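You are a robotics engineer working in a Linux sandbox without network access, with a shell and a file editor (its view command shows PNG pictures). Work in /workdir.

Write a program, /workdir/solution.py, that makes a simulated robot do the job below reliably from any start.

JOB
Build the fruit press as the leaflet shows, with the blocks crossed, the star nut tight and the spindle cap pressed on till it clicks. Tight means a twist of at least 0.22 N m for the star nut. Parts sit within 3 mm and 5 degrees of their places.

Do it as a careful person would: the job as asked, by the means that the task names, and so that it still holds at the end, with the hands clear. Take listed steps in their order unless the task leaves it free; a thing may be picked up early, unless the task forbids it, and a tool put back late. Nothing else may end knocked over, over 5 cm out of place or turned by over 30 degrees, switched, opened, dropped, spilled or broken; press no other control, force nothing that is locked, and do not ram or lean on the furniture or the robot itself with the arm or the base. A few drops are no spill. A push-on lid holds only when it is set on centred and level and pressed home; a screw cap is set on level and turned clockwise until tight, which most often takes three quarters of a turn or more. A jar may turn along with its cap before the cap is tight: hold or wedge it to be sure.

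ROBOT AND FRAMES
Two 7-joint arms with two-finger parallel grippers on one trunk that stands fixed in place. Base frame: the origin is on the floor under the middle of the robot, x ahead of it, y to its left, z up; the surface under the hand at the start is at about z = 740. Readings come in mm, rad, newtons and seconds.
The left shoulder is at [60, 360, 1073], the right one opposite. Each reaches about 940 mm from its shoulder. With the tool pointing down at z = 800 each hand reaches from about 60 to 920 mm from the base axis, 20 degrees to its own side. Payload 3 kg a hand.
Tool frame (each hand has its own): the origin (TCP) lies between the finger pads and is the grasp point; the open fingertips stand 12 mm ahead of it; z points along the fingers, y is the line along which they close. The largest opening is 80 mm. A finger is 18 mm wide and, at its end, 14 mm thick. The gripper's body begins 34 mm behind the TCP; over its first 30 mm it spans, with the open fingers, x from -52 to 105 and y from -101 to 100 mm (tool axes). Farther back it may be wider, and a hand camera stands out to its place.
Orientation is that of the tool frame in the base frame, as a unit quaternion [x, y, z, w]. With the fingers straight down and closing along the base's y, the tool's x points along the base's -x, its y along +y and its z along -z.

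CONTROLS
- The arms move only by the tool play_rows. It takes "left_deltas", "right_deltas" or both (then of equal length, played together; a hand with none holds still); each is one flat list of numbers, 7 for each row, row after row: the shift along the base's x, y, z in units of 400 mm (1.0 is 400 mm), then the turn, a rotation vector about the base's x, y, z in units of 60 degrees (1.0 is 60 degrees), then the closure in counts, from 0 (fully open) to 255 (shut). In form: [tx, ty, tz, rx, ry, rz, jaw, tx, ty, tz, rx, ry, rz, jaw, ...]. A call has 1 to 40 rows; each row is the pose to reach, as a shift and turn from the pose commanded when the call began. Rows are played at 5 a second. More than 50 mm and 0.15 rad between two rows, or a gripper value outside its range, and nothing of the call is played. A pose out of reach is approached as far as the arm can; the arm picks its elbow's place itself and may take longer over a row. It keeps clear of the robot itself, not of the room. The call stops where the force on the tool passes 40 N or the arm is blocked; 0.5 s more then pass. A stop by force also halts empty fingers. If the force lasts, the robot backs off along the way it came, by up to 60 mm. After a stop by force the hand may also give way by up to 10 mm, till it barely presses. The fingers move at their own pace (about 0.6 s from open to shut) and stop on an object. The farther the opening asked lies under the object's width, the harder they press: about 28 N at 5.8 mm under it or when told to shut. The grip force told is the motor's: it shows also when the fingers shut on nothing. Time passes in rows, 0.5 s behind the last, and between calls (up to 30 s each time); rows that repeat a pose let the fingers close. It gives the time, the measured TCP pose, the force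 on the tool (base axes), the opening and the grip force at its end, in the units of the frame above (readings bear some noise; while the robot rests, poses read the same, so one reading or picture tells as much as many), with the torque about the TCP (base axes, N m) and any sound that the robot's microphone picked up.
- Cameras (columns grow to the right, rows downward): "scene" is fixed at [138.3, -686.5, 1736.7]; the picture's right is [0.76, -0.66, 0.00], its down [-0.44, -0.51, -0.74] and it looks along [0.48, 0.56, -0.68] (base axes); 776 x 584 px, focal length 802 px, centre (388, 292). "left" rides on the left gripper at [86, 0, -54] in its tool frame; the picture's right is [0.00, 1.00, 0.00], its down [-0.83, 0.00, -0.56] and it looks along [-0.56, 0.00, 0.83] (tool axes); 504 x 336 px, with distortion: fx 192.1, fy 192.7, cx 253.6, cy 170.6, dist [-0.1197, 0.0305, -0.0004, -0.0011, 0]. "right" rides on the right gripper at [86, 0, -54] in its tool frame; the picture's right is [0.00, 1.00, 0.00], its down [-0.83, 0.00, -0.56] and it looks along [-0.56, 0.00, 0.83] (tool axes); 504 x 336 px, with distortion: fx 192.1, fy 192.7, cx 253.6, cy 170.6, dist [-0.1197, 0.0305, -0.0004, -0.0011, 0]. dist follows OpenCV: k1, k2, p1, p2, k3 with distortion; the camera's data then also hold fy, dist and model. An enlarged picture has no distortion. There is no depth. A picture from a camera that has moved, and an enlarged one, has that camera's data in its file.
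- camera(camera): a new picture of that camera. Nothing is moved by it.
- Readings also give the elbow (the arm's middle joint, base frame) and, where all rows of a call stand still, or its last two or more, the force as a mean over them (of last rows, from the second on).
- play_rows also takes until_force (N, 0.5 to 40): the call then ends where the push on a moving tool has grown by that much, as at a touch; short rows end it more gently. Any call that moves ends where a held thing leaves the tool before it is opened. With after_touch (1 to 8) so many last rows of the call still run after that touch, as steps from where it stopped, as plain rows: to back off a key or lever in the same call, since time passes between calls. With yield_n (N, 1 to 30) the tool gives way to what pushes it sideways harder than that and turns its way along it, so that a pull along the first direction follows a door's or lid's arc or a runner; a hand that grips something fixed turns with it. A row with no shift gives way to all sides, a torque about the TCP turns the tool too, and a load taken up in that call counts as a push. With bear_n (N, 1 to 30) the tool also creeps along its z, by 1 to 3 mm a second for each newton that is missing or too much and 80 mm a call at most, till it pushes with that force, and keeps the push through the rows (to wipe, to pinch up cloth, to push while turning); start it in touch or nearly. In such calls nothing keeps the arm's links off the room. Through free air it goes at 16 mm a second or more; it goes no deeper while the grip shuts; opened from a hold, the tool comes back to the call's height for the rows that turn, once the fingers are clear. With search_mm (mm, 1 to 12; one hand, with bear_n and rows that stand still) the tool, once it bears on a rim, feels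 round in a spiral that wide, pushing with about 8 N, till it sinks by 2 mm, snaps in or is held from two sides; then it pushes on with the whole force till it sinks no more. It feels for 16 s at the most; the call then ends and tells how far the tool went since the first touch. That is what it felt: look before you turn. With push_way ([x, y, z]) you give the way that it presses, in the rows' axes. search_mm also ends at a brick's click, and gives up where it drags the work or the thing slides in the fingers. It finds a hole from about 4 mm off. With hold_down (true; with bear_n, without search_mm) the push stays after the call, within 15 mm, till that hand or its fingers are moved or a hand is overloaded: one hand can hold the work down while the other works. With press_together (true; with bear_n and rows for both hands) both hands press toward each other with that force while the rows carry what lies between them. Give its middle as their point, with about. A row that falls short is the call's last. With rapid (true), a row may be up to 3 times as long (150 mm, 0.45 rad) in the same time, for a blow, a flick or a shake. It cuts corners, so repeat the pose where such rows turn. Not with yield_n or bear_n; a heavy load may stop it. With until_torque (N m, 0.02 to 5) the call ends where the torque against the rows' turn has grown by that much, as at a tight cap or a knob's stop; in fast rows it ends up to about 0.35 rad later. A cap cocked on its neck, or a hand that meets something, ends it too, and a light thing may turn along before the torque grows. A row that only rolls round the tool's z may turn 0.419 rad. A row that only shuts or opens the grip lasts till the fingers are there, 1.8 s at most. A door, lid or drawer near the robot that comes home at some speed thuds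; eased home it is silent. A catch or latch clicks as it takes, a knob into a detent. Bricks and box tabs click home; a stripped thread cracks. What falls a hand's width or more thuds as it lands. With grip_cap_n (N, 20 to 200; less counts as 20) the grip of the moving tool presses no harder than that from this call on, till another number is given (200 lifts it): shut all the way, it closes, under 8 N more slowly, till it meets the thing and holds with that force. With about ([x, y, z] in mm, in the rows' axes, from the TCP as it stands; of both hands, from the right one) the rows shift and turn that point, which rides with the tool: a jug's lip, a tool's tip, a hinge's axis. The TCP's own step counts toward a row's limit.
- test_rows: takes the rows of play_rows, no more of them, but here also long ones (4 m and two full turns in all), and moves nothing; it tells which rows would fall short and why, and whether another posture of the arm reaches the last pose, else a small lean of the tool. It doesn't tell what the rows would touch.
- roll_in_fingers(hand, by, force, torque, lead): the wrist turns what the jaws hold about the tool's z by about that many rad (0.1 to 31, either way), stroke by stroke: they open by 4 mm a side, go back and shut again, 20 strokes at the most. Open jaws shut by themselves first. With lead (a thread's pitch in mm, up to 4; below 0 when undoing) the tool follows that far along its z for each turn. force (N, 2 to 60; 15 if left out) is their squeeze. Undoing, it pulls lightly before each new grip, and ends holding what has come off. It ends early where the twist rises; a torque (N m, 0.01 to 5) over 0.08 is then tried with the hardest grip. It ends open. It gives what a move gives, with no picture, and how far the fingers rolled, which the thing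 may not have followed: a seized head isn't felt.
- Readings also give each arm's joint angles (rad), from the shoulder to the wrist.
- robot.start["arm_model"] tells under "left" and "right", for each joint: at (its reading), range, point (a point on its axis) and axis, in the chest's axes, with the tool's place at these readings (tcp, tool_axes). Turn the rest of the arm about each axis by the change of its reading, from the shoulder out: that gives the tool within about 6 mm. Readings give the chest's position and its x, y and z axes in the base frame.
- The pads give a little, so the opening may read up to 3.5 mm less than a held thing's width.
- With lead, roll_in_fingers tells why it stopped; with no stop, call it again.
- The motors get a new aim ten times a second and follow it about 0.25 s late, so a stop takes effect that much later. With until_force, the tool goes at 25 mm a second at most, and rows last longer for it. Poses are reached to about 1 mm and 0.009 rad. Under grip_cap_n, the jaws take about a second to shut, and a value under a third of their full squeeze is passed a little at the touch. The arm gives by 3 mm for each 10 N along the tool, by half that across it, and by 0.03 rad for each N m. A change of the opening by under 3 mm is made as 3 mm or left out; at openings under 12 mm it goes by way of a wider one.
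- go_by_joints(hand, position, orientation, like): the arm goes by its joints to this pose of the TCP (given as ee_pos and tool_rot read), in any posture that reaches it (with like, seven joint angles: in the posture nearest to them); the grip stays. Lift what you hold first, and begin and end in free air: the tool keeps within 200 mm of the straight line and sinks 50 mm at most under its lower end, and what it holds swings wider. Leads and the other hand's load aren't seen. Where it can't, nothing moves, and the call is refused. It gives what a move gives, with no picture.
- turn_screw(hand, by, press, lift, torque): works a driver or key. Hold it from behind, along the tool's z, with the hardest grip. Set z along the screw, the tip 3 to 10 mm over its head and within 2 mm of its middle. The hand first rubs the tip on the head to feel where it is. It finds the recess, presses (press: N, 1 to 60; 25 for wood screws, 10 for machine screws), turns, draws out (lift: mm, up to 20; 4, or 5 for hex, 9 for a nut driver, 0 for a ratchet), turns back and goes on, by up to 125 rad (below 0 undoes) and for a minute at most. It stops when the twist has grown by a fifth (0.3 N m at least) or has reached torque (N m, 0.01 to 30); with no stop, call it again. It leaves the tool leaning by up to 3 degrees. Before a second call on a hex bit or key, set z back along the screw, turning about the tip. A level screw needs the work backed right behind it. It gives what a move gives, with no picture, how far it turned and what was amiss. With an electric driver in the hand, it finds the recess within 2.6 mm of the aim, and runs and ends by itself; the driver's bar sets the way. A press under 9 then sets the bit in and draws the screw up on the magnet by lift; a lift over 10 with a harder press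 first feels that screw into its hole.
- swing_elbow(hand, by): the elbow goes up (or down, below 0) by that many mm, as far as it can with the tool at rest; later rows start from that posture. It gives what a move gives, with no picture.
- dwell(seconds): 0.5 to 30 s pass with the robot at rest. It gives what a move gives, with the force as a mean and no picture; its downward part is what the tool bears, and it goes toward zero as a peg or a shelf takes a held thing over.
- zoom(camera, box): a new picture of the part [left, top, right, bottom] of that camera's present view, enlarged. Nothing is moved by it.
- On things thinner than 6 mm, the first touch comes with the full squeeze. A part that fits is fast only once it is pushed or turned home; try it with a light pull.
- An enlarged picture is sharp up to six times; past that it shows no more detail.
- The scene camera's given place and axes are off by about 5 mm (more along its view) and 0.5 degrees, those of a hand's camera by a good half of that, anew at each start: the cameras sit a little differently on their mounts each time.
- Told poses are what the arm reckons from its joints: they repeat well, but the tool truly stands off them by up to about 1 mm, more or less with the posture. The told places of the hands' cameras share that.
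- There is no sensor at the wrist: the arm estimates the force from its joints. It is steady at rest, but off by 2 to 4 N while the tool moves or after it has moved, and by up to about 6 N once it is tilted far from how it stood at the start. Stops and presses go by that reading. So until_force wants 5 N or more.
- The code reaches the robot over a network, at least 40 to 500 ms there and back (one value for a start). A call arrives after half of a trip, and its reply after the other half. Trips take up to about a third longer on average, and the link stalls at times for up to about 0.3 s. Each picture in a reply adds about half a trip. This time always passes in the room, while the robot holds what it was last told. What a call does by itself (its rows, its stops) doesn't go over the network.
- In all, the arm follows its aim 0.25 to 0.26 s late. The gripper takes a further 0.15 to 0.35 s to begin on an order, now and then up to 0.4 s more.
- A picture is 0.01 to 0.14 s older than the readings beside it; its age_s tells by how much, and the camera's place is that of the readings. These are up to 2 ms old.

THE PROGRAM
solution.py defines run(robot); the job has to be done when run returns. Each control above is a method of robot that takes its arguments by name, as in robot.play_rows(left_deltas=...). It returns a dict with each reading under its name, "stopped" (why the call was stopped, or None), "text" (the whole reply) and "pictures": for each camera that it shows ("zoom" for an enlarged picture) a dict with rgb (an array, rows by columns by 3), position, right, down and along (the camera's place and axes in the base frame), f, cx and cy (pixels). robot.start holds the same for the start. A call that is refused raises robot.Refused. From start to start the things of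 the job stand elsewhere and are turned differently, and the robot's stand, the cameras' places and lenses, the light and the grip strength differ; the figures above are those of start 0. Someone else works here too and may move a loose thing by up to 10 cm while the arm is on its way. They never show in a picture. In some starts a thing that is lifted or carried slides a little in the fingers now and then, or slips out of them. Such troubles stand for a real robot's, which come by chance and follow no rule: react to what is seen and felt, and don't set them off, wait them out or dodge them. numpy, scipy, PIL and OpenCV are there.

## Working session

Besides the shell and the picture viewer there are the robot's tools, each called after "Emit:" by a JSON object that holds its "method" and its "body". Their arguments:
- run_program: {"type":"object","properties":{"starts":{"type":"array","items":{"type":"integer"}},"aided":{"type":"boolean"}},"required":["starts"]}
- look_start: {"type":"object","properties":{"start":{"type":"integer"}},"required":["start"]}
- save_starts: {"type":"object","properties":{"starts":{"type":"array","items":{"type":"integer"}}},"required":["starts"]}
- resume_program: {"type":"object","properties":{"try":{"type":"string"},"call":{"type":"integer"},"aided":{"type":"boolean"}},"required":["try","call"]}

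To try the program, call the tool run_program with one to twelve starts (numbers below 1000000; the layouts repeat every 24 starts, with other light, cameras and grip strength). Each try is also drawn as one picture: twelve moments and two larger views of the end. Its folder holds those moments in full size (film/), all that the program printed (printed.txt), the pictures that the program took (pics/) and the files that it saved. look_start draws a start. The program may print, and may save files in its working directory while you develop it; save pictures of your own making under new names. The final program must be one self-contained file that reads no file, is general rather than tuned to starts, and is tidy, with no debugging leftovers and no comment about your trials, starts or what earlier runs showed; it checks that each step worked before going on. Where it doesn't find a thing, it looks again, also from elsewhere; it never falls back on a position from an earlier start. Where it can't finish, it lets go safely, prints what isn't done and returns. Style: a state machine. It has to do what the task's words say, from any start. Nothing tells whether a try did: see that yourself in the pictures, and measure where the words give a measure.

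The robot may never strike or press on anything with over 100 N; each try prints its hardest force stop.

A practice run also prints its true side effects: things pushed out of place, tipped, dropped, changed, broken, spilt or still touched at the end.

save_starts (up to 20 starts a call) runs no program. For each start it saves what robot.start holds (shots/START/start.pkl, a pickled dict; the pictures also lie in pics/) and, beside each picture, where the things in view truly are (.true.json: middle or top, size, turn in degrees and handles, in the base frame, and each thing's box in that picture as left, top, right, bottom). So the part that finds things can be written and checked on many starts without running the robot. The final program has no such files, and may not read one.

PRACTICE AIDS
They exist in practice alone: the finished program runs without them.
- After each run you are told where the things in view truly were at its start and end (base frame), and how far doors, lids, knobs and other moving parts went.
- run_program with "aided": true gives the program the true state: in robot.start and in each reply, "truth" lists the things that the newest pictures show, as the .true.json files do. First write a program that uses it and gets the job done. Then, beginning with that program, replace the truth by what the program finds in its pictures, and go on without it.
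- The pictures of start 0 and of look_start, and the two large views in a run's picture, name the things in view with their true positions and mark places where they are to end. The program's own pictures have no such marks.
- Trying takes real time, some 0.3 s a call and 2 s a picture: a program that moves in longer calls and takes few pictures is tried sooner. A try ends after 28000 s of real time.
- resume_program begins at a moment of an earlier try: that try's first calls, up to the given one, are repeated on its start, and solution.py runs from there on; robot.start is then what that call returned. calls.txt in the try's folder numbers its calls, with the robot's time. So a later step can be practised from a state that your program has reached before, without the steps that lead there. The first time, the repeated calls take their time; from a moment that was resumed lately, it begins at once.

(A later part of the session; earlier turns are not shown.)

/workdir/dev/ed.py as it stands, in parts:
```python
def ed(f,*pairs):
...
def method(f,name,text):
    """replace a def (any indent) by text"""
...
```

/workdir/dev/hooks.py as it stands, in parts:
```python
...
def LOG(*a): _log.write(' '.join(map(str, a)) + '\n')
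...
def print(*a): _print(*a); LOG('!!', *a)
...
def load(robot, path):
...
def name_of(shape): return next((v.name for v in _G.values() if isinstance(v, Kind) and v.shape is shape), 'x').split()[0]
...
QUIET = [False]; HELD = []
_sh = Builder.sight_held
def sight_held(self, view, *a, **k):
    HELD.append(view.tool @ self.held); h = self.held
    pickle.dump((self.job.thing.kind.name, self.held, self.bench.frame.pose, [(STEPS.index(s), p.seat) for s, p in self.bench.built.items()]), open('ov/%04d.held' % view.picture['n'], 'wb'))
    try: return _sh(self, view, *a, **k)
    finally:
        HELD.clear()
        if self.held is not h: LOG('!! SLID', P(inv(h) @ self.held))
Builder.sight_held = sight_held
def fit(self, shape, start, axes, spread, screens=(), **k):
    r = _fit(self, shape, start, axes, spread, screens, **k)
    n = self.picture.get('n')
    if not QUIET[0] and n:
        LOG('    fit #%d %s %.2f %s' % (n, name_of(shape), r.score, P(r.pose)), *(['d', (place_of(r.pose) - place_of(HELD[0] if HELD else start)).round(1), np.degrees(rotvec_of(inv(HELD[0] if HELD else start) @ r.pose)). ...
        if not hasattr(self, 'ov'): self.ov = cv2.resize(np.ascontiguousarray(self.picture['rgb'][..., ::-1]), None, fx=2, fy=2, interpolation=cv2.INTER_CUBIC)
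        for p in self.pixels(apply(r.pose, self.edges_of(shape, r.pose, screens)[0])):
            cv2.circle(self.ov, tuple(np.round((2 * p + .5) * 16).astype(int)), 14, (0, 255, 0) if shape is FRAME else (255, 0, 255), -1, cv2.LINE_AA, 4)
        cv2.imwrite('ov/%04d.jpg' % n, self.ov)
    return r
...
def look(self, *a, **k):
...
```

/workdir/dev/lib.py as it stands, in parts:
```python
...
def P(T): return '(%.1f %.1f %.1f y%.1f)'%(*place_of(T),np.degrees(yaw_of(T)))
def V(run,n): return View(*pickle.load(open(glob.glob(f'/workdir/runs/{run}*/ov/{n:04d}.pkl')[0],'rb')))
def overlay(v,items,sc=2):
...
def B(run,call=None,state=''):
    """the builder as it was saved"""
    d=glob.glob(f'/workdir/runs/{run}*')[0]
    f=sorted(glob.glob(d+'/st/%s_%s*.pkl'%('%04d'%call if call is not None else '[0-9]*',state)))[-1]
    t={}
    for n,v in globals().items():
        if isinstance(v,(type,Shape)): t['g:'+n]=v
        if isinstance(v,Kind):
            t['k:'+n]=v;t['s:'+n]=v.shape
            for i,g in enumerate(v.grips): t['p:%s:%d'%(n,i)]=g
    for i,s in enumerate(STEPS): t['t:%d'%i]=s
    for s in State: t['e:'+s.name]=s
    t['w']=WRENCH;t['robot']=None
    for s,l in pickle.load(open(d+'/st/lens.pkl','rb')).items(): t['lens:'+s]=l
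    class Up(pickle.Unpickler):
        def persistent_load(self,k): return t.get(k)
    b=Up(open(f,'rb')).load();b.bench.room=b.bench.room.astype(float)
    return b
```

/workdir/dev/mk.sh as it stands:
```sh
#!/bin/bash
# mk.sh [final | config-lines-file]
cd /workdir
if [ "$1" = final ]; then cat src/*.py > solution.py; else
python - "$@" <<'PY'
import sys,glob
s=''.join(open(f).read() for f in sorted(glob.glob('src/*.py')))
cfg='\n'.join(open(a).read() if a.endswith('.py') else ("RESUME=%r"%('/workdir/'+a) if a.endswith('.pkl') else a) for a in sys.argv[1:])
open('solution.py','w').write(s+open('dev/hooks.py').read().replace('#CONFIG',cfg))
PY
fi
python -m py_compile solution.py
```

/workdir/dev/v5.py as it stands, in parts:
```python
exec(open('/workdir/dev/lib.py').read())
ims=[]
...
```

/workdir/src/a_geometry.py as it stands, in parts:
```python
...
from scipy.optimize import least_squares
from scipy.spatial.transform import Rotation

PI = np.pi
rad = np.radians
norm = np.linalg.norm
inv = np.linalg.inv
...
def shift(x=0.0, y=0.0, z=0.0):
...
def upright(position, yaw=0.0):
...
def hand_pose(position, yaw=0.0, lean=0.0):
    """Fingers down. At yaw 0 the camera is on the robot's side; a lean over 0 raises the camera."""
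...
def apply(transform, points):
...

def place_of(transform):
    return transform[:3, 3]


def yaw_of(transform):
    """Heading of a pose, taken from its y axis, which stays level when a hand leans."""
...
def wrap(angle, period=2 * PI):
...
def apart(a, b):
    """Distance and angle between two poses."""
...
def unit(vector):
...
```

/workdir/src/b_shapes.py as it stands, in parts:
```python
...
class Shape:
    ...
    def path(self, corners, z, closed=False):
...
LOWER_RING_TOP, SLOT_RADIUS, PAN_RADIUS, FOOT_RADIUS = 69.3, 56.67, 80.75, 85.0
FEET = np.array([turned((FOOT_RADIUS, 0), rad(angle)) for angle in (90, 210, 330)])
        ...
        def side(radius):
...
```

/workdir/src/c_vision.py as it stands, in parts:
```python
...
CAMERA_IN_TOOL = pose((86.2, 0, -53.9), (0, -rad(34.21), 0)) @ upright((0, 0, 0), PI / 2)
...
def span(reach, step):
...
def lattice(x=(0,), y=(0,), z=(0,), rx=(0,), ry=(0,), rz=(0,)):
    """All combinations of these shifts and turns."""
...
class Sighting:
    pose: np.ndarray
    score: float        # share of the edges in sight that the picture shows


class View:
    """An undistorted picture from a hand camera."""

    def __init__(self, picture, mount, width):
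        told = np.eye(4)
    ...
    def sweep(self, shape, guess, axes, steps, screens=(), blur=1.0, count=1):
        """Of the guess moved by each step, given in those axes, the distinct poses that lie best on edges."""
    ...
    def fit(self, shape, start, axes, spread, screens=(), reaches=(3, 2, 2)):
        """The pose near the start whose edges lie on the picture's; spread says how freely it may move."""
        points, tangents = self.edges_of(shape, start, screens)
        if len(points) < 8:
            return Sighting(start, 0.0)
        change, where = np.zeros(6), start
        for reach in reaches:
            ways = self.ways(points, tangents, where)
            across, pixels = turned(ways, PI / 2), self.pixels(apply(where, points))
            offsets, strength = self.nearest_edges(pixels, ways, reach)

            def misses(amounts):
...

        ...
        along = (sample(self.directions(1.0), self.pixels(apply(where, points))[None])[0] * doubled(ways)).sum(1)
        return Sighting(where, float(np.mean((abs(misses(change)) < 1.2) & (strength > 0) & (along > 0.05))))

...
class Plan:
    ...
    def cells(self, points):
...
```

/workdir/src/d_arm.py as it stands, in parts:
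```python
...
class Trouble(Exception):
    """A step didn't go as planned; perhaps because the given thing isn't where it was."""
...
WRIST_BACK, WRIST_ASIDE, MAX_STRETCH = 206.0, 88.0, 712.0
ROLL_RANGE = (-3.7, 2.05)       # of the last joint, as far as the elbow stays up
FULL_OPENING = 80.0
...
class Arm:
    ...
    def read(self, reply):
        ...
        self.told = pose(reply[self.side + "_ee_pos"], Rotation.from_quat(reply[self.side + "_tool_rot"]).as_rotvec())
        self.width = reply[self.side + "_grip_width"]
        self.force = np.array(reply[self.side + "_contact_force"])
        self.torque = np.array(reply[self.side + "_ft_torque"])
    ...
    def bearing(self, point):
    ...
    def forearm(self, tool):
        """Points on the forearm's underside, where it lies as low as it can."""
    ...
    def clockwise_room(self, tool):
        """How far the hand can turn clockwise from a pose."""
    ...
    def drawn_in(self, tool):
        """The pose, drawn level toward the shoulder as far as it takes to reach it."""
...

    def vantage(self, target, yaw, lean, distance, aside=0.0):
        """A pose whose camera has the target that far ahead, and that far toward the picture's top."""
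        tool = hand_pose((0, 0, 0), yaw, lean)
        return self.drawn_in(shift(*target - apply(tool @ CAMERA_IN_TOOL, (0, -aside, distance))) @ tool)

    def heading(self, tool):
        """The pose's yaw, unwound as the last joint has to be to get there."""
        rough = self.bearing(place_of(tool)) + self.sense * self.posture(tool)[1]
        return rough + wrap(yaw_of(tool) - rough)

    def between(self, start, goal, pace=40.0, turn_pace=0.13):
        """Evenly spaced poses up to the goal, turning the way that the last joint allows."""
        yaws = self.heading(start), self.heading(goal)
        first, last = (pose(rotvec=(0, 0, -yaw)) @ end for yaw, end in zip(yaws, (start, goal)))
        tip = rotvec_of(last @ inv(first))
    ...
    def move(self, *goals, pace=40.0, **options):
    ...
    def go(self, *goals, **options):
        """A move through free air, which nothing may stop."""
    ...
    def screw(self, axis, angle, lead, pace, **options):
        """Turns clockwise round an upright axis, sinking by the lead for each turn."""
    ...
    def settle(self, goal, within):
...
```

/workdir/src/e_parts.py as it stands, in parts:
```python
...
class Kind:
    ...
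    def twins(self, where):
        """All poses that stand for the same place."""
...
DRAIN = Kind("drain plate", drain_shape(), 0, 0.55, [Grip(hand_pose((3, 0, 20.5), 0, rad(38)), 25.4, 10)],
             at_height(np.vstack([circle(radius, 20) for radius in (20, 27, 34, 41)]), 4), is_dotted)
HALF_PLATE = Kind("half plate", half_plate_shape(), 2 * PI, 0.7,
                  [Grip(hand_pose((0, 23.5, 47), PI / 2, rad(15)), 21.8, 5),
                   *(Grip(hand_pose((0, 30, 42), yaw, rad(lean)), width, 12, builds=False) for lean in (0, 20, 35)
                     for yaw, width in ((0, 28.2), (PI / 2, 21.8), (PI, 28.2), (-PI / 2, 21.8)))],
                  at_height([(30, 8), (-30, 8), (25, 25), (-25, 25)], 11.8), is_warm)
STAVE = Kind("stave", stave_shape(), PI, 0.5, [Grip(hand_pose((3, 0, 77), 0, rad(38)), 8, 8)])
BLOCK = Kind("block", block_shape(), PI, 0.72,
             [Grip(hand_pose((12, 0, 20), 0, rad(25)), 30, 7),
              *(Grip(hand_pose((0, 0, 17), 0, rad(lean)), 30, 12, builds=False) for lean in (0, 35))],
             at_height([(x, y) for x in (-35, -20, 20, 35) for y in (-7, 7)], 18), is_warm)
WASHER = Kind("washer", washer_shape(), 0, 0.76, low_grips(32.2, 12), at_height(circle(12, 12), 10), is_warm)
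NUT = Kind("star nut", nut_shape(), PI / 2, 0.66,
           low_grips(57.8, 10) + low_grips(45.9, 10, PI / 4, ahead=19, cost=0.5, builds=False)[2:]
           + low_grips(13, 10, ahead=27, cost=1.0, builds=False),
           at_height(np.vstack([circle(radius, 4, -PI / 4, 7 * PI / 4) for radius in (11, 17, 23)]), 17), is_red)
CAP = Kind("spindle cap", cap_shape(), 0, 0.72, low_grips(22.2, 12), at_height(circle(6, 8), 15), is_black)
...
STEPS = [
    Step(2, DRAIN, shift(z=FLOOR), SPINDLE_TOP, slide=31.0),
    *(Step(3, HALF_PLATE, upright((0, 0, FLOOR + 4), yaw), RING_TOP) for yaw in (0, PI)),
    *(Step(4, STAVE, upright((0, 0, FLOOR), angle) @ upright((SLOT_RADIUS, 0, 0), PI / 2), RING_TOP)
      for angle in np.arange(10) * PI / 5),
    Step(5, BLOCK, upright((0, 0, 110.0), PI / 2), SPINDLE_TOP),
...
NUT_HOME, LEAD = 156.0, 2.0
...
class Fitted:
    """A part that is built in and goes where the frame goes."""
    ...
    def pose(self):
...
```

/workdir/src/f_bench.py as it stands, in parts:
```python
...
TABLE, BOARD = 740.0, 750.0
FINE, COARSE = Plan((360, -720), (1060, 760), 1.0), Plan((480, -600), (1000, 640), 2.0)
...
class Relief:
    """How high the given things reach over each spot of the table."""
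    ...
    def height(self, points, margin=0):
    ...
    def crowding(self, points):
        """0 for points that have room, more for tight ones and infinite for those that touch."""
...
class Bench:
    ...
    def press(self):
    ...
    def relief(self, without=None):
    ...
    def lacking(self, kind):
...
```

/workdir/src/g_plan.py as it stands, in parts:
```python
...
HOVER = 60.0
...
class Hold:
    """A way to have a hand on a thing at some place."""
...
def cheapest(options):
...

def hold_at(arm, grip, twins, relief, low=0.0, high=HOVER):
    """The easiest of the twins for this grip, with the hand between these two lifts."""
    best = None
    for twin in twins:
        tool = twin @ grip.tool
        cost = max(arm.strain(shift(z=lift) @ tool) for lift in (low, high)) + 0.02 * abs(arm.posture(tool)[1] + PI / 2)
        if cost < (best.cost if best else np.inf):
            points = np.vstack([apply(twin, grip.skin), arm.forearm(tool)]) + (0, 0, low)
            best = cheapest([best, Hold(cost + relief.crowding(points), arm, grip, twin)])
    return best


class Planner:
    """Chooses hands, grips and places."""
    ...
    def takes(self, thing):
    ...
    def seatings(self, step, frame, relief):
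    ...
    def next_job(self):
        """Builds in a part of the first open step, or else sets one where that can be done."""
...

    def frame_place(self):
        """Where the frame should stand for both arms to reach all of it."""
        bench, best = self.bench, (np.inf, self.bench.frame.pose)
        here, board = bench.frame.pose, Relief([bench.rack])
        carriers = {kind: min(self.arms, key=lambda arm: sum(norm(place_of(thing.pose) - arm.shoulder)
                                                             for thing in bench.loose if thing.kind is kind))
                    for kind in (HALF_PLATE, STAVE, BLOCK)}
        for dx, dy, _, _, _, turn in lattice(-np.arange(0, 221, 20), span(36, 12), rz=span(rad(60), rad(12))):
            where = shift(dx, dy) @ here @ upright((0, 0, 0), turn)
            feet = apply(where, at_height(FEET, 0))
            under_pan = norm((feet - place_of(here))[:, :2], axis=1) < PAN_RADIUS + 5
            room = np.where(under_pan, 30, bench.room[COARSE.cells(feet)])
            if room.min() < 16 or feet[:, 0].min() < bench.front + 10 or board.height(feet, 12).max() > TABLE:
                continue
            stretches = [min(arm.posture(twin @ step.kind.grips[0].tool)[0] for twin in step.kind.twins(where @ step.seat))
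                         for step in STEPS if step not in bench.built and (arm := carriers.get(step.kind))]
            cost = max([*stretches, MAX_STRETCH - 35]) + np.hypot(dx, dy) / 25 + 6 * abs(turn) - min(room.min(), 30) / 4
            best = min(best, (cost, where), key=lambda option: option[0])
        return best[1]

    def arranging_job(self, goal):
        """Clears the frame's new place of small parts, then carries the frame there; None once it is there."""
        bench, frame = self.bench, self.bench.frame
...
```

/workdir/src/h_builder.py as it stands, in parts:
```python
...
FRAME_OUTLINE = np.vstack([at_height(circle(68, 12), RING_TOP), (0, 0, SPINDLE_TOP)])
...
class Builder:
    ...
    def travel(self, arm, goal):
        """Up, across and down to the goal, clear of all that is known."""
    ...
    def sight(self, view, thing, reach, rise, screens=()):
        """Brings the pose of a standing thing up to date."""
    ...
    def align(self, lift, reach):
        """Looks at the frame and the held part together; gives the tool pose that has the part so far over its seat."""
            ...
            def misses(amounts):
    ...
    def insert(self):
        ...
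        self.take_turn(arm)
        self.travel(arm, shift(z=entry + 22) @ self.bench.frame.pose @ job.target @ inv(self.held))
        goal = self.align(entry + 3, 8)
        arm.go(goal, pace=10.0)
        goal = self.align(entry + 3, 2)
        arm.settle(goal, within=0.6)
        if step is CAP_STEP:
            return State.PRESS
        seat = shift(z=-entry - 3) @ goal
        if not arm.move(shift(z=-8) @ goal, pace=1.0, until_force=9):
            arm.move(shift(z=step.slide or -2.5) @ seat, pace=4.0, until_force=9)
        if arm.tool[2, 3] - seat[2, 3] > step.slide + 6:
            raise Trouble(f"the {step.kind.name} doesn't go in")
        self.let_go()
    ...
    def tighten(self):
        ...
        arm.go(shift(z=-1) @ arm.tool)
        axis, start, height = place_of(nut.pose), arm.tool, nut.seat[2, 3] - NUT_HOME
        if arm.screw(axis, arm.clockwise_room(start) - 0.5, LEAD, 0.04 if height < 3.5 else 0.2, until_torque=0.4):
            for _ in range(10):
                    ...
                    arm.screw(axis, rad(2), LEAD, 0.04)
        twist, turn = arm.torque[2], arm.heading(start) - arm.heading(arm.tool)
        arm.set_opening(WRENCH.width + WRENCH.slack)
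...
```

View /workdir/dev/m.png

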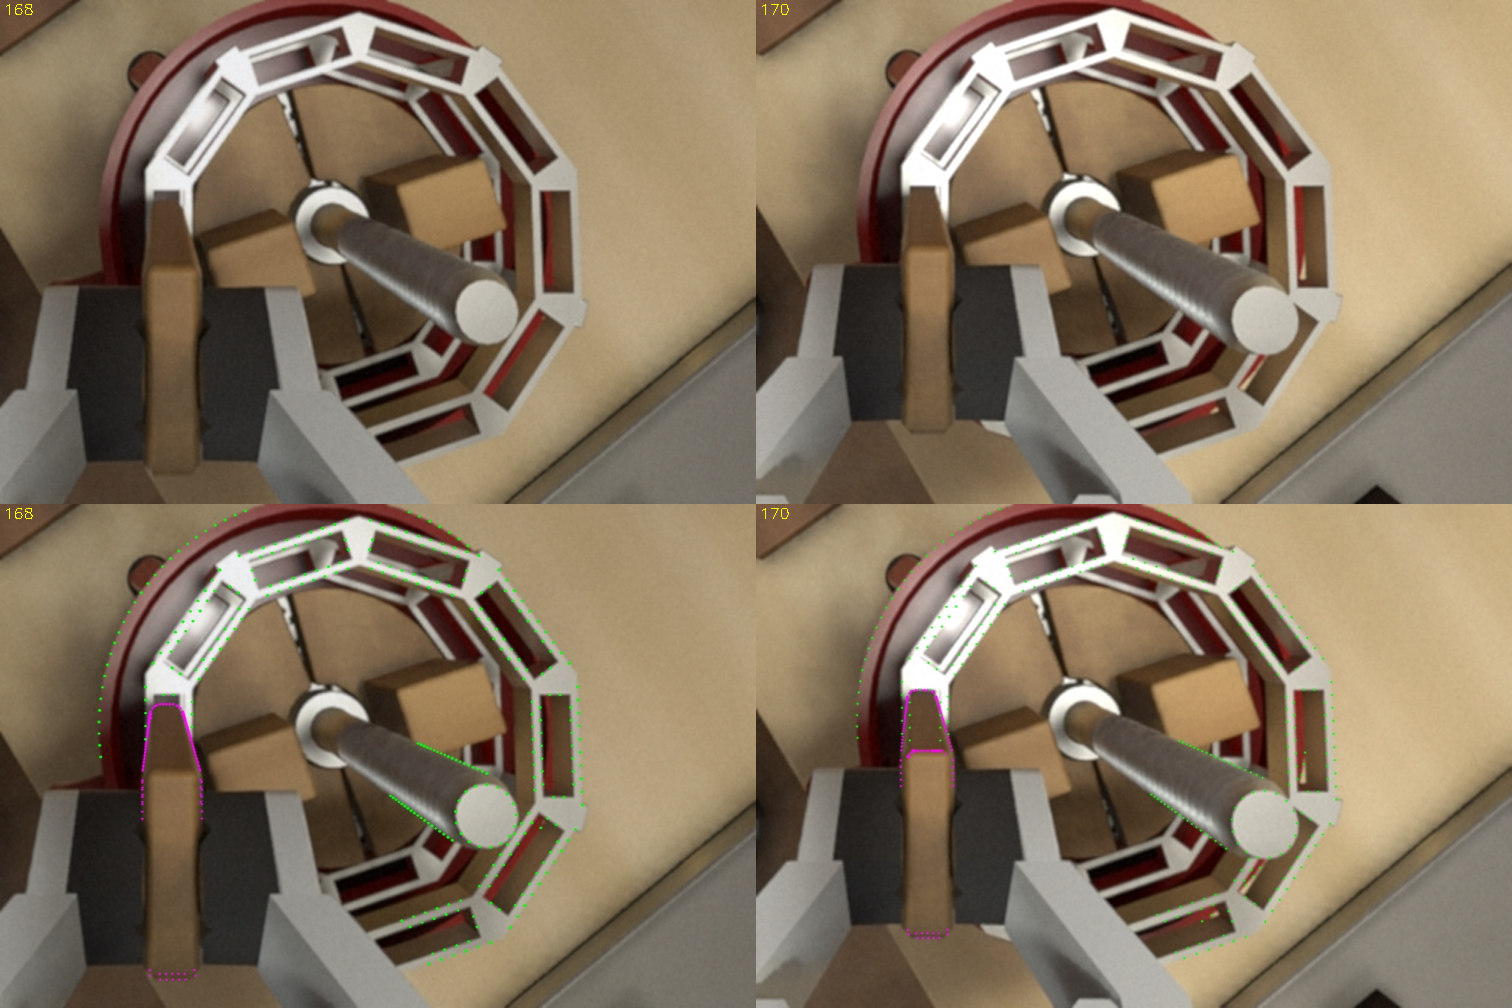

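```bash
cd /workdir; cat > dev/t.py <<'EOF'
exec(open('/workdir/dev/ed.py').read())
ed('c','''    score: float        # share of the edges in sight that the picture shows
''','''    score: float        # share of the edges in sight that the picture shows
    count: int = 0      # of the edge points in sight

    @property
    def evidence(self):
        return self.count * (self.score - 0.4)
''','''        return Sighting(where, float(np.mean((abs(misses(change)) < 1.2) & (strength > 0) & (along > 0.05))))''',
'''        shown = (abs(misses(change)) < 1.2) & (strength > 0) & (along > 0.05)
        return Sighting(where, float(shown.mean()), len(shown))''')
ed('a','''def place_of(transform):
    return transform[:3, 3]''','''def place_of(transform):
    return transform[..., :3, 3]''')
ed('d','''ROLL_RANGE = (-3.7, 2.05)       # of the last joint, as far as the elbow stays up''',
'''ROLL_RANGE = (-3.65, 2.05)      # of the last joint
ROLL_EXTRA = 0.2                # what the elbow adds at either end''',
'''        self.width = reply[self.side + "_grip_width"]
''','''        self.roll = reply[self.side + "_joint angles"][6]
        self.width = reply[self.side + "_grip_width"]
''')
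method('d','wrist','''
    def wrist(self, tools):
        """Where the forearm ends for poses, as long as it is unrolled."""
        axis, ray = tools[..., :3, 2], place_of(tools) - self.shoulder
        return place_of(tools) - WRIST_BACK * axis - WRIST_ASIDE * unit(ray - (ray * axis).sum(-1, keepdims=True) * axis)
''')
method('d','posture','''
    def posture(self, tools, near=sum(ROLL_RANGE) / 2):
        """Shoulder-to-wrist distance and last joint's angle for poses."""
        wrist = self.wrist(tools)
        x, y = (((wrist - place_of(tools)) * tools[..., :3, axis]).sum(-1) for axis in (0, 1))
        return norm(wrist - self.shoulder, axis=-1), near + wrap(self.sense * np.arctan2(y, x) - near)
''')
method('d','strain','''
    def strain(self, tools):
        """0 for easy poses, more near the arm's limits and infinite beyond them."""
        stretch, roll = self.posture(tools)
        spare = np.minimum(roll - ROLL_RANGE[0], ROLL_RANGE[1] - roll)
        strain = np.maximum(0, 1 - (MAX_STRETCH - stretch) / 40) + np.maximum(0, 1 - spare / 0.25) ** 2
        return np.where((stretch > MAX_STRETCH) | (spare < -ROLL_EXTRA), np.inf, strain)
''')
method('d','vantage','''
    def vantage(self, target, yaw, lean, distance, aside=0.0):
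        """A pose of about that yaw whose camera has the target that far ahead, and that far toward the picture's top."""
        for _ in range(2):
            tool = hand_pose((0, 0, 0), yaw, lean)
            tool = self.drawn_in(shift(*target - apply(tool @ CAMERA_IN_TOOL, (0, -aside, distance))) @ tool)
            roll = self.posture(tool)[1]
            yaw += self.sense * (np.clip(roll, *ROLL_RANGE) - roll)
        return tool
''')
method('d','heading','''
    def heading(self, tool, *near):
        """The pose's yaw, unwound as the last joint has to be to get there."""
        rough = self.bearing(place_of(tool)) + self.sense * self.posture(tool, *near)[1]
        return rough + wrap(yaw_of(tool) - rough)
''')
ed('d','''        yaws = self.heading(start), self.heading(goal)
''','''        slight = norm(place_of(goal - start)[:2]) < 50 and apart(start, goal)[1] < 0.3
        yaws = self.heading(start, self.roll), self.heading(goal, self.roll) if slight else self.heading(goal)
''')
ed('h','''arm.heading(start) - arm.heading(arm.tool)''','''heading - arm.heading(arm.tool, arm.roll)''',
'''        axis, start, height = place_of(nut.pose), arm.tool, nut.seat[2, 3] - NUT_HOME
        if arm.screw(axis, arm.clockwise_room(start) - 0.5,''','''        axis, heading, height = place_of(nut.pose), arm.heading(arm.tool, arm.roll), nut.seat[2, 3] - NUT_HOME
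        if arm.screw(axis, arm.clockwise_room(arm.tool) - 0.5,''')
method('h','sight_held','''
    def slide_in(self, view):
        """The pose in the tool to which the held thing seems to have slid, or None."""
        kind, guess = self.job.thing.kind, view.tool @ self.held
        screens = [(part.kind.shape, part.pose) for part in self.bench.press()]
        kept = view.fit(kind.shape, guess, view.tool, (0.7, 0.5, 0.7, 0.005, 0.01, 0.005), screens)
        slides = lattice(x=span(7, 0.7), z=span(7, 0.7), ry=span(0.24, 0.03))
        slid = max((view.fit(kind.shape, where, view.tool, (1.5, 0.7, 1.5, 0.01, 0.03, 0.01), screens)
                    for where in view.sweep(kind.shape, guess, view.tool, slides, screens, 1.5, 3)),
                   key=lambda sighting: sighting.evidence)
        if max(kept.score, slid.score) < 0.35:
            raise Trouble(f"the {kind.name} doesn't show in the jaws")
        return inv(view.tool) @ slid.pose if slid.evidence - kept.evidence > 0.1 * slid.count else None

    def sight_held(self, view):
        """Brings the pose of the thing in the jaws up to date. A slide counts if it shows against two backgrounds."""
        arm, first = self.job.arm, self.slide_in(view)
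        if first is not None:
            arm.go(shift(-12, 12, 35) @ arm.tool, pace=15.0)
            second = self.slide_in(arm.look(apply(arm.tool @ first, self.job.thing.kind.shape.bounds)))
            if second is not None and norm(place_of(arm.tool @ (first - second))[:2]) < 2.5:
                self.held = second
''')
method('h','align','''
    def look_over_seat(self, reach):
        """Looks at the frame and the held part together."""
        arm, shape, frame = self.job.arm, self.job.thing.kind.shape, self.bench.frame
        view = arm.look(np.vstack([apply(frame.pose, FRAME_OUTLINE), apply(arm.tool @ self.held, shape.bounds)]))
        self.sight(view, frame, reach, 2, [(shape, view.tool @ self.held)])
        return view

    def over_seat(self, lift):
        """The tool's pose that has the held part so far over its seat."""
        return shift(z=lift) @ self.bench.frame.pose @ self.job.target @ inv(self.held)
''')
ed('h','''        self.travel(arm, shift(z=entry + 22) @ self.bench.frame.pose @ job.target @ inv(self.held))
        goal = self.align(entry + 3, 8)
        arm.go(goal, pace=10.0)
        goal = self.align(entry + 3, 2)
        arm.settle(goal, within=0.6)
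''','''        self.travel(arm, self.over_seat(entry + 22))
        self.sight_held(self.look_over_seat(8))
        arm.go(self.over_seat(entry + 22), self.over_seat(entry + 3), pace=10.0)
        self.look_over_seat(2)
        arm.settle(self.over_seat(entry + 3), within=0.6)
''','''        seat = shift(z=-entry - 3) @ goal
        if not arm.move(shift(z=-8) @ goal, pace=1.0, until_force=9):
            arm.move(shift(z=step.slide or -2.5) @ seat, pace=4.0, until_force=9)
        if arm.tool[2, 3] - seat[2, 3] > step.slide + 6:
''','''        if not arm.move(self.over_seat(entry - 5), pace=1.0, until_force=9):
            arm.move(self.over_seat(step.slide or -2.5), pace=4.0, until_force=9)
        if arm.tool[2, 3] > self.over_seat(step.slide + 6)[2, 3]:
''')
method('g','hold_at','''
def hold_at(arm, grip, twins, relief, low=0.0, high=HOVER):
    """The easiest of the twins for this grip, with the hand between these two lifts."""
    tools, best = np.array(twins) @ grip.tool, None
    costs = np.maximum(*(arm.strain(shift(z=lift) @ tools) for lift in (low, high))) + 0.02 * abs(arm.posture(tools)[1] + PI / 2)
    for index in np.argsort(costs):
        if costs[index] < (best.cost if best else np.inf):
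            points = np.vstack([apply(twins[index], grip.skin), arm.forearm(tools[index])]) + (0, 0, low)
            best = cheapest([best, Hold(costs[index] + relief.crowding(points), arm, grip, twins[index])])
    return best
''')
method('g','frame_place','''
    def frame_place(self):
        """Where the frame should stand for both arms to reach all of it."""
        bench, here = self.bench, self.bench.frame.pose
        moves = lattice(-np.arange(0, 221, 10), span(36, 12), rz=span(rad(60), rad(4)))
        places = np.array([upright(place_of(here) + move[:3], yaw_of(here) + move[5]) for move in moves])
        feet = np.stack([place_of(places @ shift(*foot)) for foot in FEET], axis=1)
        under_pan = norm((feet - place_of(here))[..., :2], axis=2) < PAN_RADIUS + 5
        room = np.where(under_pan, 30, bench.room[COARSE.cells(feet)]).min(1)
        costs = norm(moves[:, :2], axis=1) / 400 + 0.3 * abs(moves[:, 5]) - np.minimum(room, 30) / 30
        costs[(room < 16) | (feet[..., 0].min(1) < bench.front + 10)
              | (Relief([bench.rack]).height(feet, 12).max(1) > TABLE)] = np.inf
        costs[~moves.any(1)] = -1.5
        for step in STEPS:
            parts = [thing for thing in bench.loose if thing.kind is step.kind]
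            if step not in bench.built and step.kind in (HALF_PLATE, STAVE, BLOCK) and parts:
                arm = min(self.arms, key=lambda arm: sum(norm(place_of(part.pose) - arm.shoulder) for part in parts))
                strains = [np.maximum(*(arm.strain(slip @ places @ twin @ step.kind.grips[0].tool) for slip in (shift(x=5), shift(5, 0, 70))))
                           for twin in step.kind.twins(step.seat)]
                costs += 0.3 * np.minimum(np.min(strains, axis=0), 5) ** 2
        return places[np.argmin(costs)]
''')
EOF
python dev/t.py; python - <<'EOF'
import re
s=open('/workdir/dev/hooks.py').read()
s=s.replace('''_sh = Builder.sight_held
def sight_held(self, view, *a, **k):''','''_sh = Builder.slide_in
def slide_in(self, view, *a, **k):''').replace('''    try: return _sh(self, view, *a, **k)
    finally:
        HELD.clear()
        if self.held is not h: LOG('!! SLID', P(inv(h) @ self.held))
Builder.sight_held = sight_held
''','''    try:
        r = _sh(self, view, *a, **k)
        if r is not None: LOG('!! SLID?', view.picture['n'], self.job.thing.kind.name, P(inv(h) @ r))
        return r
    finally: HELD.clear()
Builder.slide_in = slide_in
_lg = Builder.let_go
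def let_go(self):
    j = self.job
    if j.step and self.held is not None: LOG('   LETGO', j.thing.kind.name, P(inv(self.bench.frame.pose @ j.target) @ j.arm.tool @ self.held), 'roll %.2f %.2f stretch %.0f' % (j.arm.roll, *j.arm.posture(j.arm.tool)[::-1]))
    _lg(self)
Builder.let_go = let_go
''').replace("LOG('    fit #%d %s %.2f %s' % (n, name_of(shape), r.score, P(r.pose))","LOG('    fit #%d %s %.2f/%d %s' % (n, name_of(shape), r.score, r.count, P(r.pose))")
open('/workdir/dev/hooks.py','w').write(s)
EOF
cat > dev/p1.py <<'EOF'
exec(open('/workdir/dev/lib.py').read())
import copy
def sim(b,name):
    arms=list(b.arms.values());b=b.bench;pl=Planner(b,arms);t=time.time()
    goal=pl.frame_place();print('START',name,P(b.frame.pose),P(goal),'%.1fs'%(time.time()-t),[(k.name,b.lacking(k)) for k in (DRAIN,HALF_PLATE,BLOCK,WASHER,NUT,CAP) if b.lacking(k)]);out=[]
    for _ in range(30):
        if len(b.built)==len(STEPS): break
        t=time.time()
        try: j=pl.arranging_job(goal) or pl.next_job()
        except Trouble as e: out.append('!!'+str(e));break
        g=j.thing.kind.grips.index(j.grip)
        out.append('%s%s%d:%.1f'%(j.thing.kind.name[:2] if j.thing.kind is not STAVE else '',j.arm.side[0].upper(),g,j.cost)+('' if j.step else '->'+P(j.target))+('[%.0fs]'%(time.time()-t) if time.time()-t>2 else ''))
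        if j.step: b.loose.remove(j.thing);b.built[j.step]=Fitted(j.thing.kind,b.frame,shift(z=-11*(j.step is NUT_STEP))@j.target)
        else: j.thing.pose=j.target
    print('  ',' '.join(out))
for r in sys.argv[1:]:
    for d in sorted(glob.glob('/workdir/runs/'+r+'*')):
        f=sorted(glob.glob(d+'/st/*_choose.pkl'))[0];n=os.path.basename(d)
        sim(B(n+'/',int(os.path.basename(f)[:4]),'choose'),n)
EOF
sed -i "s#glob.glob(f'/workdir/runs/{run}\*')\[0\]#glob.glob(f'/workdir/runs/{run}' if run.endswith('/') else f'/workdir/runs/{run}*')[0]#" dev/lib.py
export OMP_NUM_THREADS=1 OPENBLAS_NUM_THREADS=1; python dev/p1.py 021
```

```text
START 021_start0 (750.2 89.2 742.0 y-82.7) (680.2 65.2 742.0 y-126.7) 0.1s []
   frL2:0.5->(680.2 65.2 742.0 y-126.7) drR0:0.8 haR0:2.0 haR12:0.5->(660.0 -240.0 742.0 y-150.0) haR0:2.7 L0:0.8 L0:0.8 L0:0.8 L0:0.8 L0:0.9 L0:0.9 L0:0.9 L0:1.4 L0:1.9 L0:2.2 blR0:1.1 blR0:0.8 waL2:0.0 stL6:1.3->(660.0 360.0 750.0 y120.0) stL2:0.0 spL2:0.3
START 021_start1 (743.0 120.2 742.0 y-65.7) (603.0 96.2 742.0 y-89.7) 0.1s []
   frL2:0.5->(603.0 96.2 742.0 y-89.7) drR0:0.8 haR0:2.2 haR12:0.5->(660.0 -240.0 742.0 y-150.0) haR0:2.5 L0:0.8 L0:0.8 L0:0.8 L0:0.8 L0:0.8 L0:0.9 L0:0.9 L0:0.9 L0:1.1 L0:1.5 blR0:0.8 blR0:1.0 waL2:0.0 stL5:1.0->(620.0 340.0 750.0 y150.0) stL2:0.0 spL3:0.7
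START 021_start2 (746.5 -19.5 742.0 y-101.5) (646.5 -7.5 742.0 y-97.5) 0.1s []
   frR2:0.5->(646.5 -7.5 742.0 y-97.5) drR0:0.8 haR0:2.0 haR12:0.5->(660.0 -380.0 742.0 y-150.0) haR0:2.1 L0:0.8 L0:0.8 L0:0.8 L0:0.8 L0:0.8 L0:0.9 L0:0.9 L0:1.0 L0:1.4 !!no hand can bring a stave to its place
START 021_start4 (734.2 107.6 742.0 y-91.8) (664.2 83.6 742.0 y-127.8) 0.1s []
   frL1:0.5->(664.2 83.6 742.0 y-127.8) drR0:0.8 haR0:2.1 haR12:0.5->(660.0 -240.0 742.0 y-150.0) haR0:2.5 L0:0.8 L0:0.8 L0:0.8 L0:0.8 L0:0.8 L0:0.9 L0:0.9 L0:0.9 L0:1.6 L0:1.8 blR0:1.1 blR0:0.5 waL4:0.6 stL2:0.0 spL2:1.4
```

```bash
cd /workdir; cat > dev/t.py <<'EOF'
src=open('/workdir/dev/p1.py').read().split("for r in sys.argv")[0];exec(src)
b=B('021_start2/',int(os.path.basename(sorted(glob.glob('runs/021_start2/st/*_choose.pkl'))[0])[:4]),'choose');sim(b,'2')
be=b.bench;pl=Planner(be,list(b.arms.values()));arm=b.arms['left']
for t in be.loose:
    if t.kind is STAVE: print(P(t.pose),[(h.arm.side,h.cost) for h in pl.takes(t)],[arm.posture(tw@STAVE.grips[0].tool) for tw in STAVE.twins(t.pose)])
for s in STEPS:
    if s.kind is STAVE: print(s in be.built,[np.round(arm.posture(shift(z=z)@tw@STAVE.grips[0].tool),2) for tw in STAVE.twins(be.frame.pose@s.seat) for z in (0,74)],[(h.arm.side,round(h.cost,1)) for h in pl.seatings(s,be.frame.pose,be.relief())])
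print(P(be.rack.pose))
EOF
export OMP_NUM_THREADS=1 OPENBLAS_NUM_THREADS=1; python dev/t.py; python - <<'EOF'
import json,glob
for s in range(12):
    T=[]
    for f in glob.glob(f'/workdir/shots/{s}/**/*.true.json',recursive=True):
        d=json.load(open(f)); T+= d if isinstance(d,list) else d.get('things',d)
    seen={}
    for t in T:
        p=t.get('middle') or t.get('top'); seen[(t['name'],round(p[0]),round(p[1]))]=t.get('turn')
    print(s,' '.join('%s(%d,%d%s)'%(k[0].split()[-1][:5],k[1],k[2],'' if 'stave' in k[0] or v is None else ',%d'%v) for k,v in sorted(seen.items()) if 'stave' not in k[0]), 'staves',[k[1:] for k in sorted(seen) if 'stave' in k[0]][:1],[k[1:] for k in sorted(seen) if 'stave' in k[0]][-1:])
EOF
```

```text
START 2 (746.5 -19.5 742.0 y-101.5) (646.5 -7.5 742.0 y-97.5) 0.1s []
   frR2:0.5->(646.5 -7.5 742.0 y-97.5) drR0:0.8 haR0:2.0 haR12:0.5->(660.0 -380.0 742.0 y-150.0) haR0:2.1 L0:0.8 L0:0.8 L0:0.8 L0:0.8 L0:0.8 L0:0.9 L0:0.9 L0:1.0 L0:1.4 !!no hand can bring a stave to its place
(729.7 143.6 750.0 y3.3) [] [(np.float64(755.648575164412), np.float64(0.3631903667790233)), (np.float64(527.7386290889151), np.float64(-2.5296483536283123))]
True [array([761.27,   0.51]), array([766.29,   0.54]), array([536.36,  -2.4 ]), array([531.38,  -2.45])] [('right', np.float64(2.0)), ('left', np.float64(2.0))]
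True [array([727.84,   1.04]), array([731.02,   1.09]), array([607.58,  -1.79]), array([606.55,  -1.85])] [('left', np.float64(2.0)), ('right', np.float64(2.0))]
True [array([658.72,   1.49]), array([659.58,   1.55]), array([686.71,  -1.33]), array([688.48,  -1.39])] [('left', np.float64(0.9))]
False [array([579.14,   1.98]), array([576.79,   2.05]), array([745.28,  -0.86]), array([749.19,  -0.9 ])] [('right', np.float64(0.9)), ('left', np.float64(1.9))]
True [array([516.84,  -3.58]), array([510.42,  -3.54]), array([761.05,  -0.29]), array([766.55,  -0.31])] [('right', np.float64(0.8)), ('left', np.float64(1.4))]
True [array([484.28,  -2.59]), array([477.84,  -2.64]), array([722.95,   0.36]), array([728.6 ,   0.38])] [('right', np.float64(2.0)), ('left', np.float64(2.0))]
True [array([501.86,  -1.83]), array([500.23,  -1.91]), array([640.17,   0.95]), array([644.21,   1.01])] [('left', np.float64(2.0)), ('right', np.float64(2.0))]
True [array([578.76,  -1.29]), array([581.1 ,  -1.35]), array([545.82,   1.48]), array([546.91,   1.55])] [('left', np.float64(0.8)), ('right', np.float64(1.6))]
True [array([673.98,  -0.75]), array([678.78,  -0.79]), array([487.65,   2.07]), array([484.18,   2.14])] [('right', np.float64(2.0)), ('left', np.float64(2.2))]
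True [array([743.1 ,  -0.12]), array([748.92,  -0.13]), array([492.24,  -3.33]), array([484.92,  -3.32])] [('right', np.float64(0.8)), ('left', np.float64(0.8))]
(761.3 245.6 750.0 y3.3)Traceback (most recent call last):
  File "<stdin>", line 8, in <module>
TypeError: 'NoneType' object is not subscriptable
```

```bash
cd /workdir; cat > dev/t.py <<'EOF'
exec(open('/workdir/dev/ed.py').read())
ed('a','from scipy.spatial.transform','from scipy.spatial import KDTree\nfrom scipy.spatial.transform')
method('g','frame_place','''
    def frame_place(self):
        """Where the frame should stand for the hands to reach all of it, and to have room beside it."""
        bench, here = self.bench, self.bench.frame.pose
        moves = lattice(-np.arange(0, 221, 10), span(48, 12), rz=span(rad(60), rad(4)))
        places = np.array([upright(place_of(here) + move[:3], yaw_of(here) + move[5]) for move in moves])
        feet = np.stack([place_of(places @ shift(*foot)) for foot in FEET], axis=1)
        under_pan = norm((feet - place_of(here))[..., :2], axis=2) < PAN_RADIUS + 5
        room = np.where(under_pan, 30, bench.room[COARSE.cells(feet)]).min(1)
        costs = norm(moves[:, :2], axis=1) / 400 + 0.3 * abs(moves[:, 5]) - np.minimum(room, 30) / 30
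        on_board = Relief([bench.rack]).height(feet, 12).max(1) > TABLE
        costs[(room < 16) | (feet[..., 0].min(1) < bench.front + 10) | on_board] = np.inf
        costs[~moves.any(1)] = -1.5
        for kind in (HALF_PLATE, STAVE, BLOCK):
            grip, parts = kind.grips[0], [thing.pose for thing in bench.loose if thing.kind is kind]
            if not parts:
                continue
            arm = min(self.arms, key=lambda arm: norm(place_of(np.mean(parts, axis=0)) - arm.shoulder))
            hands = np.vstack([apply(min(kind.twins(part), key=lambda twin: arm.posture(twin @ grip.tool)[0]), grip.skin)
                               for part in parts])
            gaps = KDTree(hands[hands[:, 2] < TABLE + 150, :2]).query(place_of(places)[:, :2])[0]
            costs += np.maximum(0, 80 - gaps) / 3
            for step in STEPS:
                if step.kind is kind and step not in bench.built:
                    tools = np.array([places @ twin @ grip.tool for twin in kind.twins(step.seat)])
                    strains = np.maximum(*(arm.strain(shift(5, 0, lift) @ tools) for lift in (0, 70))).min(0)
                    costs += 0.3 * np.minimum(strains, 5) ** 2
        return places[np.argmin(costs)]
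''')
EOF
python dev/t.py; export OMP_NUM_THREADS=1 OPENBLAS_NUM_THREADS=1; python dev/p1.py 021; dev/mk.sh
```

```text
START 021_start0 (750.2 89.2 742.0 y-82.7) (680.2 65.2 742.0 y-126.7) 0.2s []
   frL2:0.5->(680.2 65.2 742.0 y-126.7) drR0:0.8 haR0:2.0 haR12:0.5->(660.0 -240.0 742.0 y-150.0) haR0:2.7 L0:0.8 L0:0.8 L0:0.8 L0:0.8 L0:0.9 L0:0.9 L0:0.9 L0:1.4 L0:1.9 L0:2.2 blR0:1.1 blR0:0.8 waL2:0.0 stL6:1.3->(660.0 360.0 750.0 y120.0) stL2:0.0 spL2:0.3
START 021_start1 (743.0 120.2 742.0 y-65.7) (603.0 96.2 742.0 y-89.7) 0.2s []
   frL2:0.5->(603.0 96.2 742.0 y-89.7) drR0:0.8 haR0:2.2 haR12:0.5->(660.0 -240.0 742.0 y-150.0) haR0:2.5 L0:0.8 L0:0.8 L0:0.8 L0:0.8 L0:0.8 L0:0.9 L0:0.9 L0:0.9 L0:1.1 L0:1.5 blR0:0.8 blR0:1.0 waL2:0.0 stL5:1.0->(620.0 340.0 750.0 y150.0) stL2:0.0 spL3:0.7
START 021_start2 (746.5 -19.5 742.0 y-101.5) (626.5 -43.5 742.0 y-101.5) 0.2s []
   frR2:0.5->(626.5 -43.5 742.0 y-101.5) drR0:0.8 haR0:2.0 haR12:0.5->(660.0 -380.0 742.0 y-150.0) haR0:2.1 R0:0.8 L0:0.8 L0:0.8 L0:0.8 L0:0.8 L0:0.8 L0:0.9 L0:0.9 L0:1.1 L0:1.8 blR0:1.1 blR0:0.3 waL4:0.7 stL2:0.0 spL2:0.3
START 021_start4 (734.2 107.6 742.0 y-91.8) (664.2 83.6 742.0 y-127.8) 0.2s []
   frL1:0.5->(664.2 83.6 742.0 y-127.8) drR0:0.8 haR0:2.1 haR12:0.5->(660.0 -240.0 742.0 y-150.0) haR0:2.5 L0:0.8 L0:0.8 L0:0.8 L0:0.8 L0:0.8 L0:0.9 L0:0.9 L0:0.9 L0:1.6 L0:1.8 blR0:1.1 blR0:0.5 waL4:0.6 stL2:0.0 spL2:1.4
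```

Emit:
{"method": "run_program", "body": {"starts": [5]}}

```text
start 5: the program ran to its end; ended at 1069 s after 546 calls; force stops 0; side effects: none; picture: runs/022_start5/film.png
truly, at the start (base frame, mm): fruit press frame middle [745.0, -32.0, 833.0], turned -94.0 degrees; press stave middle [820.0, 340.0, 790.0], turned 0.0 degrees; press stave middle [820.0, 290.0, 790.0], turned 0.0 degrees; press stave middle [820.0, 240.0, 790.0], turned 0.0 degrees; press stave middle [820.0, 190.0, 790.0], turned 0.0 degrees; press stave middle [820.0, 140.0, 790.0], turned 0.0 degrees; press stave middle [745.0, 340.0, 790.0], turned 0.0 degrees; press stave middle [745.0, 290.0, 790.0], turned 0.0 degrees; press stave middle [745.0, 240.0, 790.0], turned 0.0 degrees; press stave middle [745.0, 190.0, 790.0], turned 0.0 degrees; press stave middle [745.0, 140.0, 790.0], turned 0.0 degrees; drain plate middle [805.0, -261.0, 753.0], turned -88.0 degrees; half plate middle [840.0, -387.0, 767.0], turned -88.0 degrees; press block middle [705.0, -265.0, 753.0], turned -88.0 degrees; half plate middle [760.0, -390.0, 767.0], turned -88.0 degrees; press block middle [640.0, -268.0, 753.0], turned -88.0 degrees
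truly, at the end (base frame, mm): fruit press frame middle [633.0, -39.0, 833.0], turned -110.0 degrees; press stave middle [685.0, -10.0, 840.0], turned -56.0 degrees; press stave middle [694.0, -42.0, 840.0], turned -91.0 degrees; press stave middle [656.0, 12.0, 840.0], turned -19.0 degrees; press stave middle [620.0, -93.0, 840.0], turned -20.0 degrees; press stave middle [654.0, -95.0, 840.0], turned 16.0 degrees; press stave middle [593.0, -73.0, 840.0], turned -55.0 degrees; press stave middle [683.0, -76.0, 840.0], turned 53.0 degrees; press stave middle [623.0, 12.0, 840.0], turned 16.0 degrees; press stave middle [582.0, -40.0, 840.0], turned 88.0 degrees; press stave middle [593.0, -7.0, 840.0], turned 52.0 degrees; drain plate middle [639.0, -41.0, 809.0], turned -79.0 degrees; half plate middle [661.0, -49.0, 827.0], turned -110.0 degrees; press block middle [638.0, -41.0, 859.0], turned -19.0 degrees; half plate middle [616.0, -33.0, 827.0], turned 71.0 degrees; press block middle [639.0, -41.0, 877.0], turned -110.0 degrees
[[  0.26  -0.97   0.     0.23]
 [  0.97   0.26  -0.     0.42]
 [ -0.     0.     1.   179.22]
 [  0.     0.     0.     1.  ]] [2.  1.9 0.1]  about the tool's z of: [2.618, -3.316]
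chest position: [0.0, 0.1, 1073.0]
chest axes: [[1.0, 0.0, 0.0], [0.0, 1.0, 0.0], [0.0, 0.0, 1.0]]
stopped in row 16 (left hand): the force on the tool changed by as much as was asked; the commanded pose now lies on the row's line, as far along as the tool got
[[  0.26  -0.97   0.    -0.42]
 [  0.97   0.26   0.    -0.04]
 [ -0.     0.     1.   177.83]
 [  0.     0.     0.     1.  ]] [ 0.5  2.3 -2.3] tool's z of: [2.618, -3.316]
chest position: [0.0, 0.1, 1073.0]
chest axes: [[1.0, 0.0, 0.0], [0.0, 1.0, 0.0], [0.0, 0.0, 1.0]]
heard: snap
stopped in row 7 (left hand): the force on the tool changed by as much as was asked; the commanded pose now lies on the row's line, as far along as the tool got
[[  0.26  -0.97   0.    -0.19]
 [  0.97   0.26  -0.     0.22]
 [ -0.     0.     1.   178.02]
 [  0.     0.     0.     1.  ]] [ 1.7  1.3 -1.7] n about the tool's z of: [2.618, -3.316]
chest position: [0.0, 0.1, 1073.0]
chest axes: [[1.0, 0.0, 0.0], [0.0, 1.0, 0.0], [0.0, 0.0, 1.0]]
stopped in row 7 (left hand): the force on the tool changed by as much as was asked; the commanded pose now lies on the row's line, as far along as the tool got
[[  0.26  -0.97   0.    -0.25]
 [  0.97   0.26  -0.     0.22]
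 [ -0.     0.     1.   178.04]
 [  0.     0.     0.     1.  ]] [ 1.8  1.4 -1.2] n about the tool's z of: [2.618, -3.316]
chest position: [0.0, 0.1, 1073.0]
chest axes: [[1.0, 0.0, 0.0], [0.0, 1.0, 0.0], [0.0, 0.0, 1.0]]
stopped in row 6 (left hand): the force on the tool changed by as much as was asked; the commanded pose now lies on the row's line, as far along as the tool got
The fruit press is built.
built 18 calls 546 t 1069.0
```

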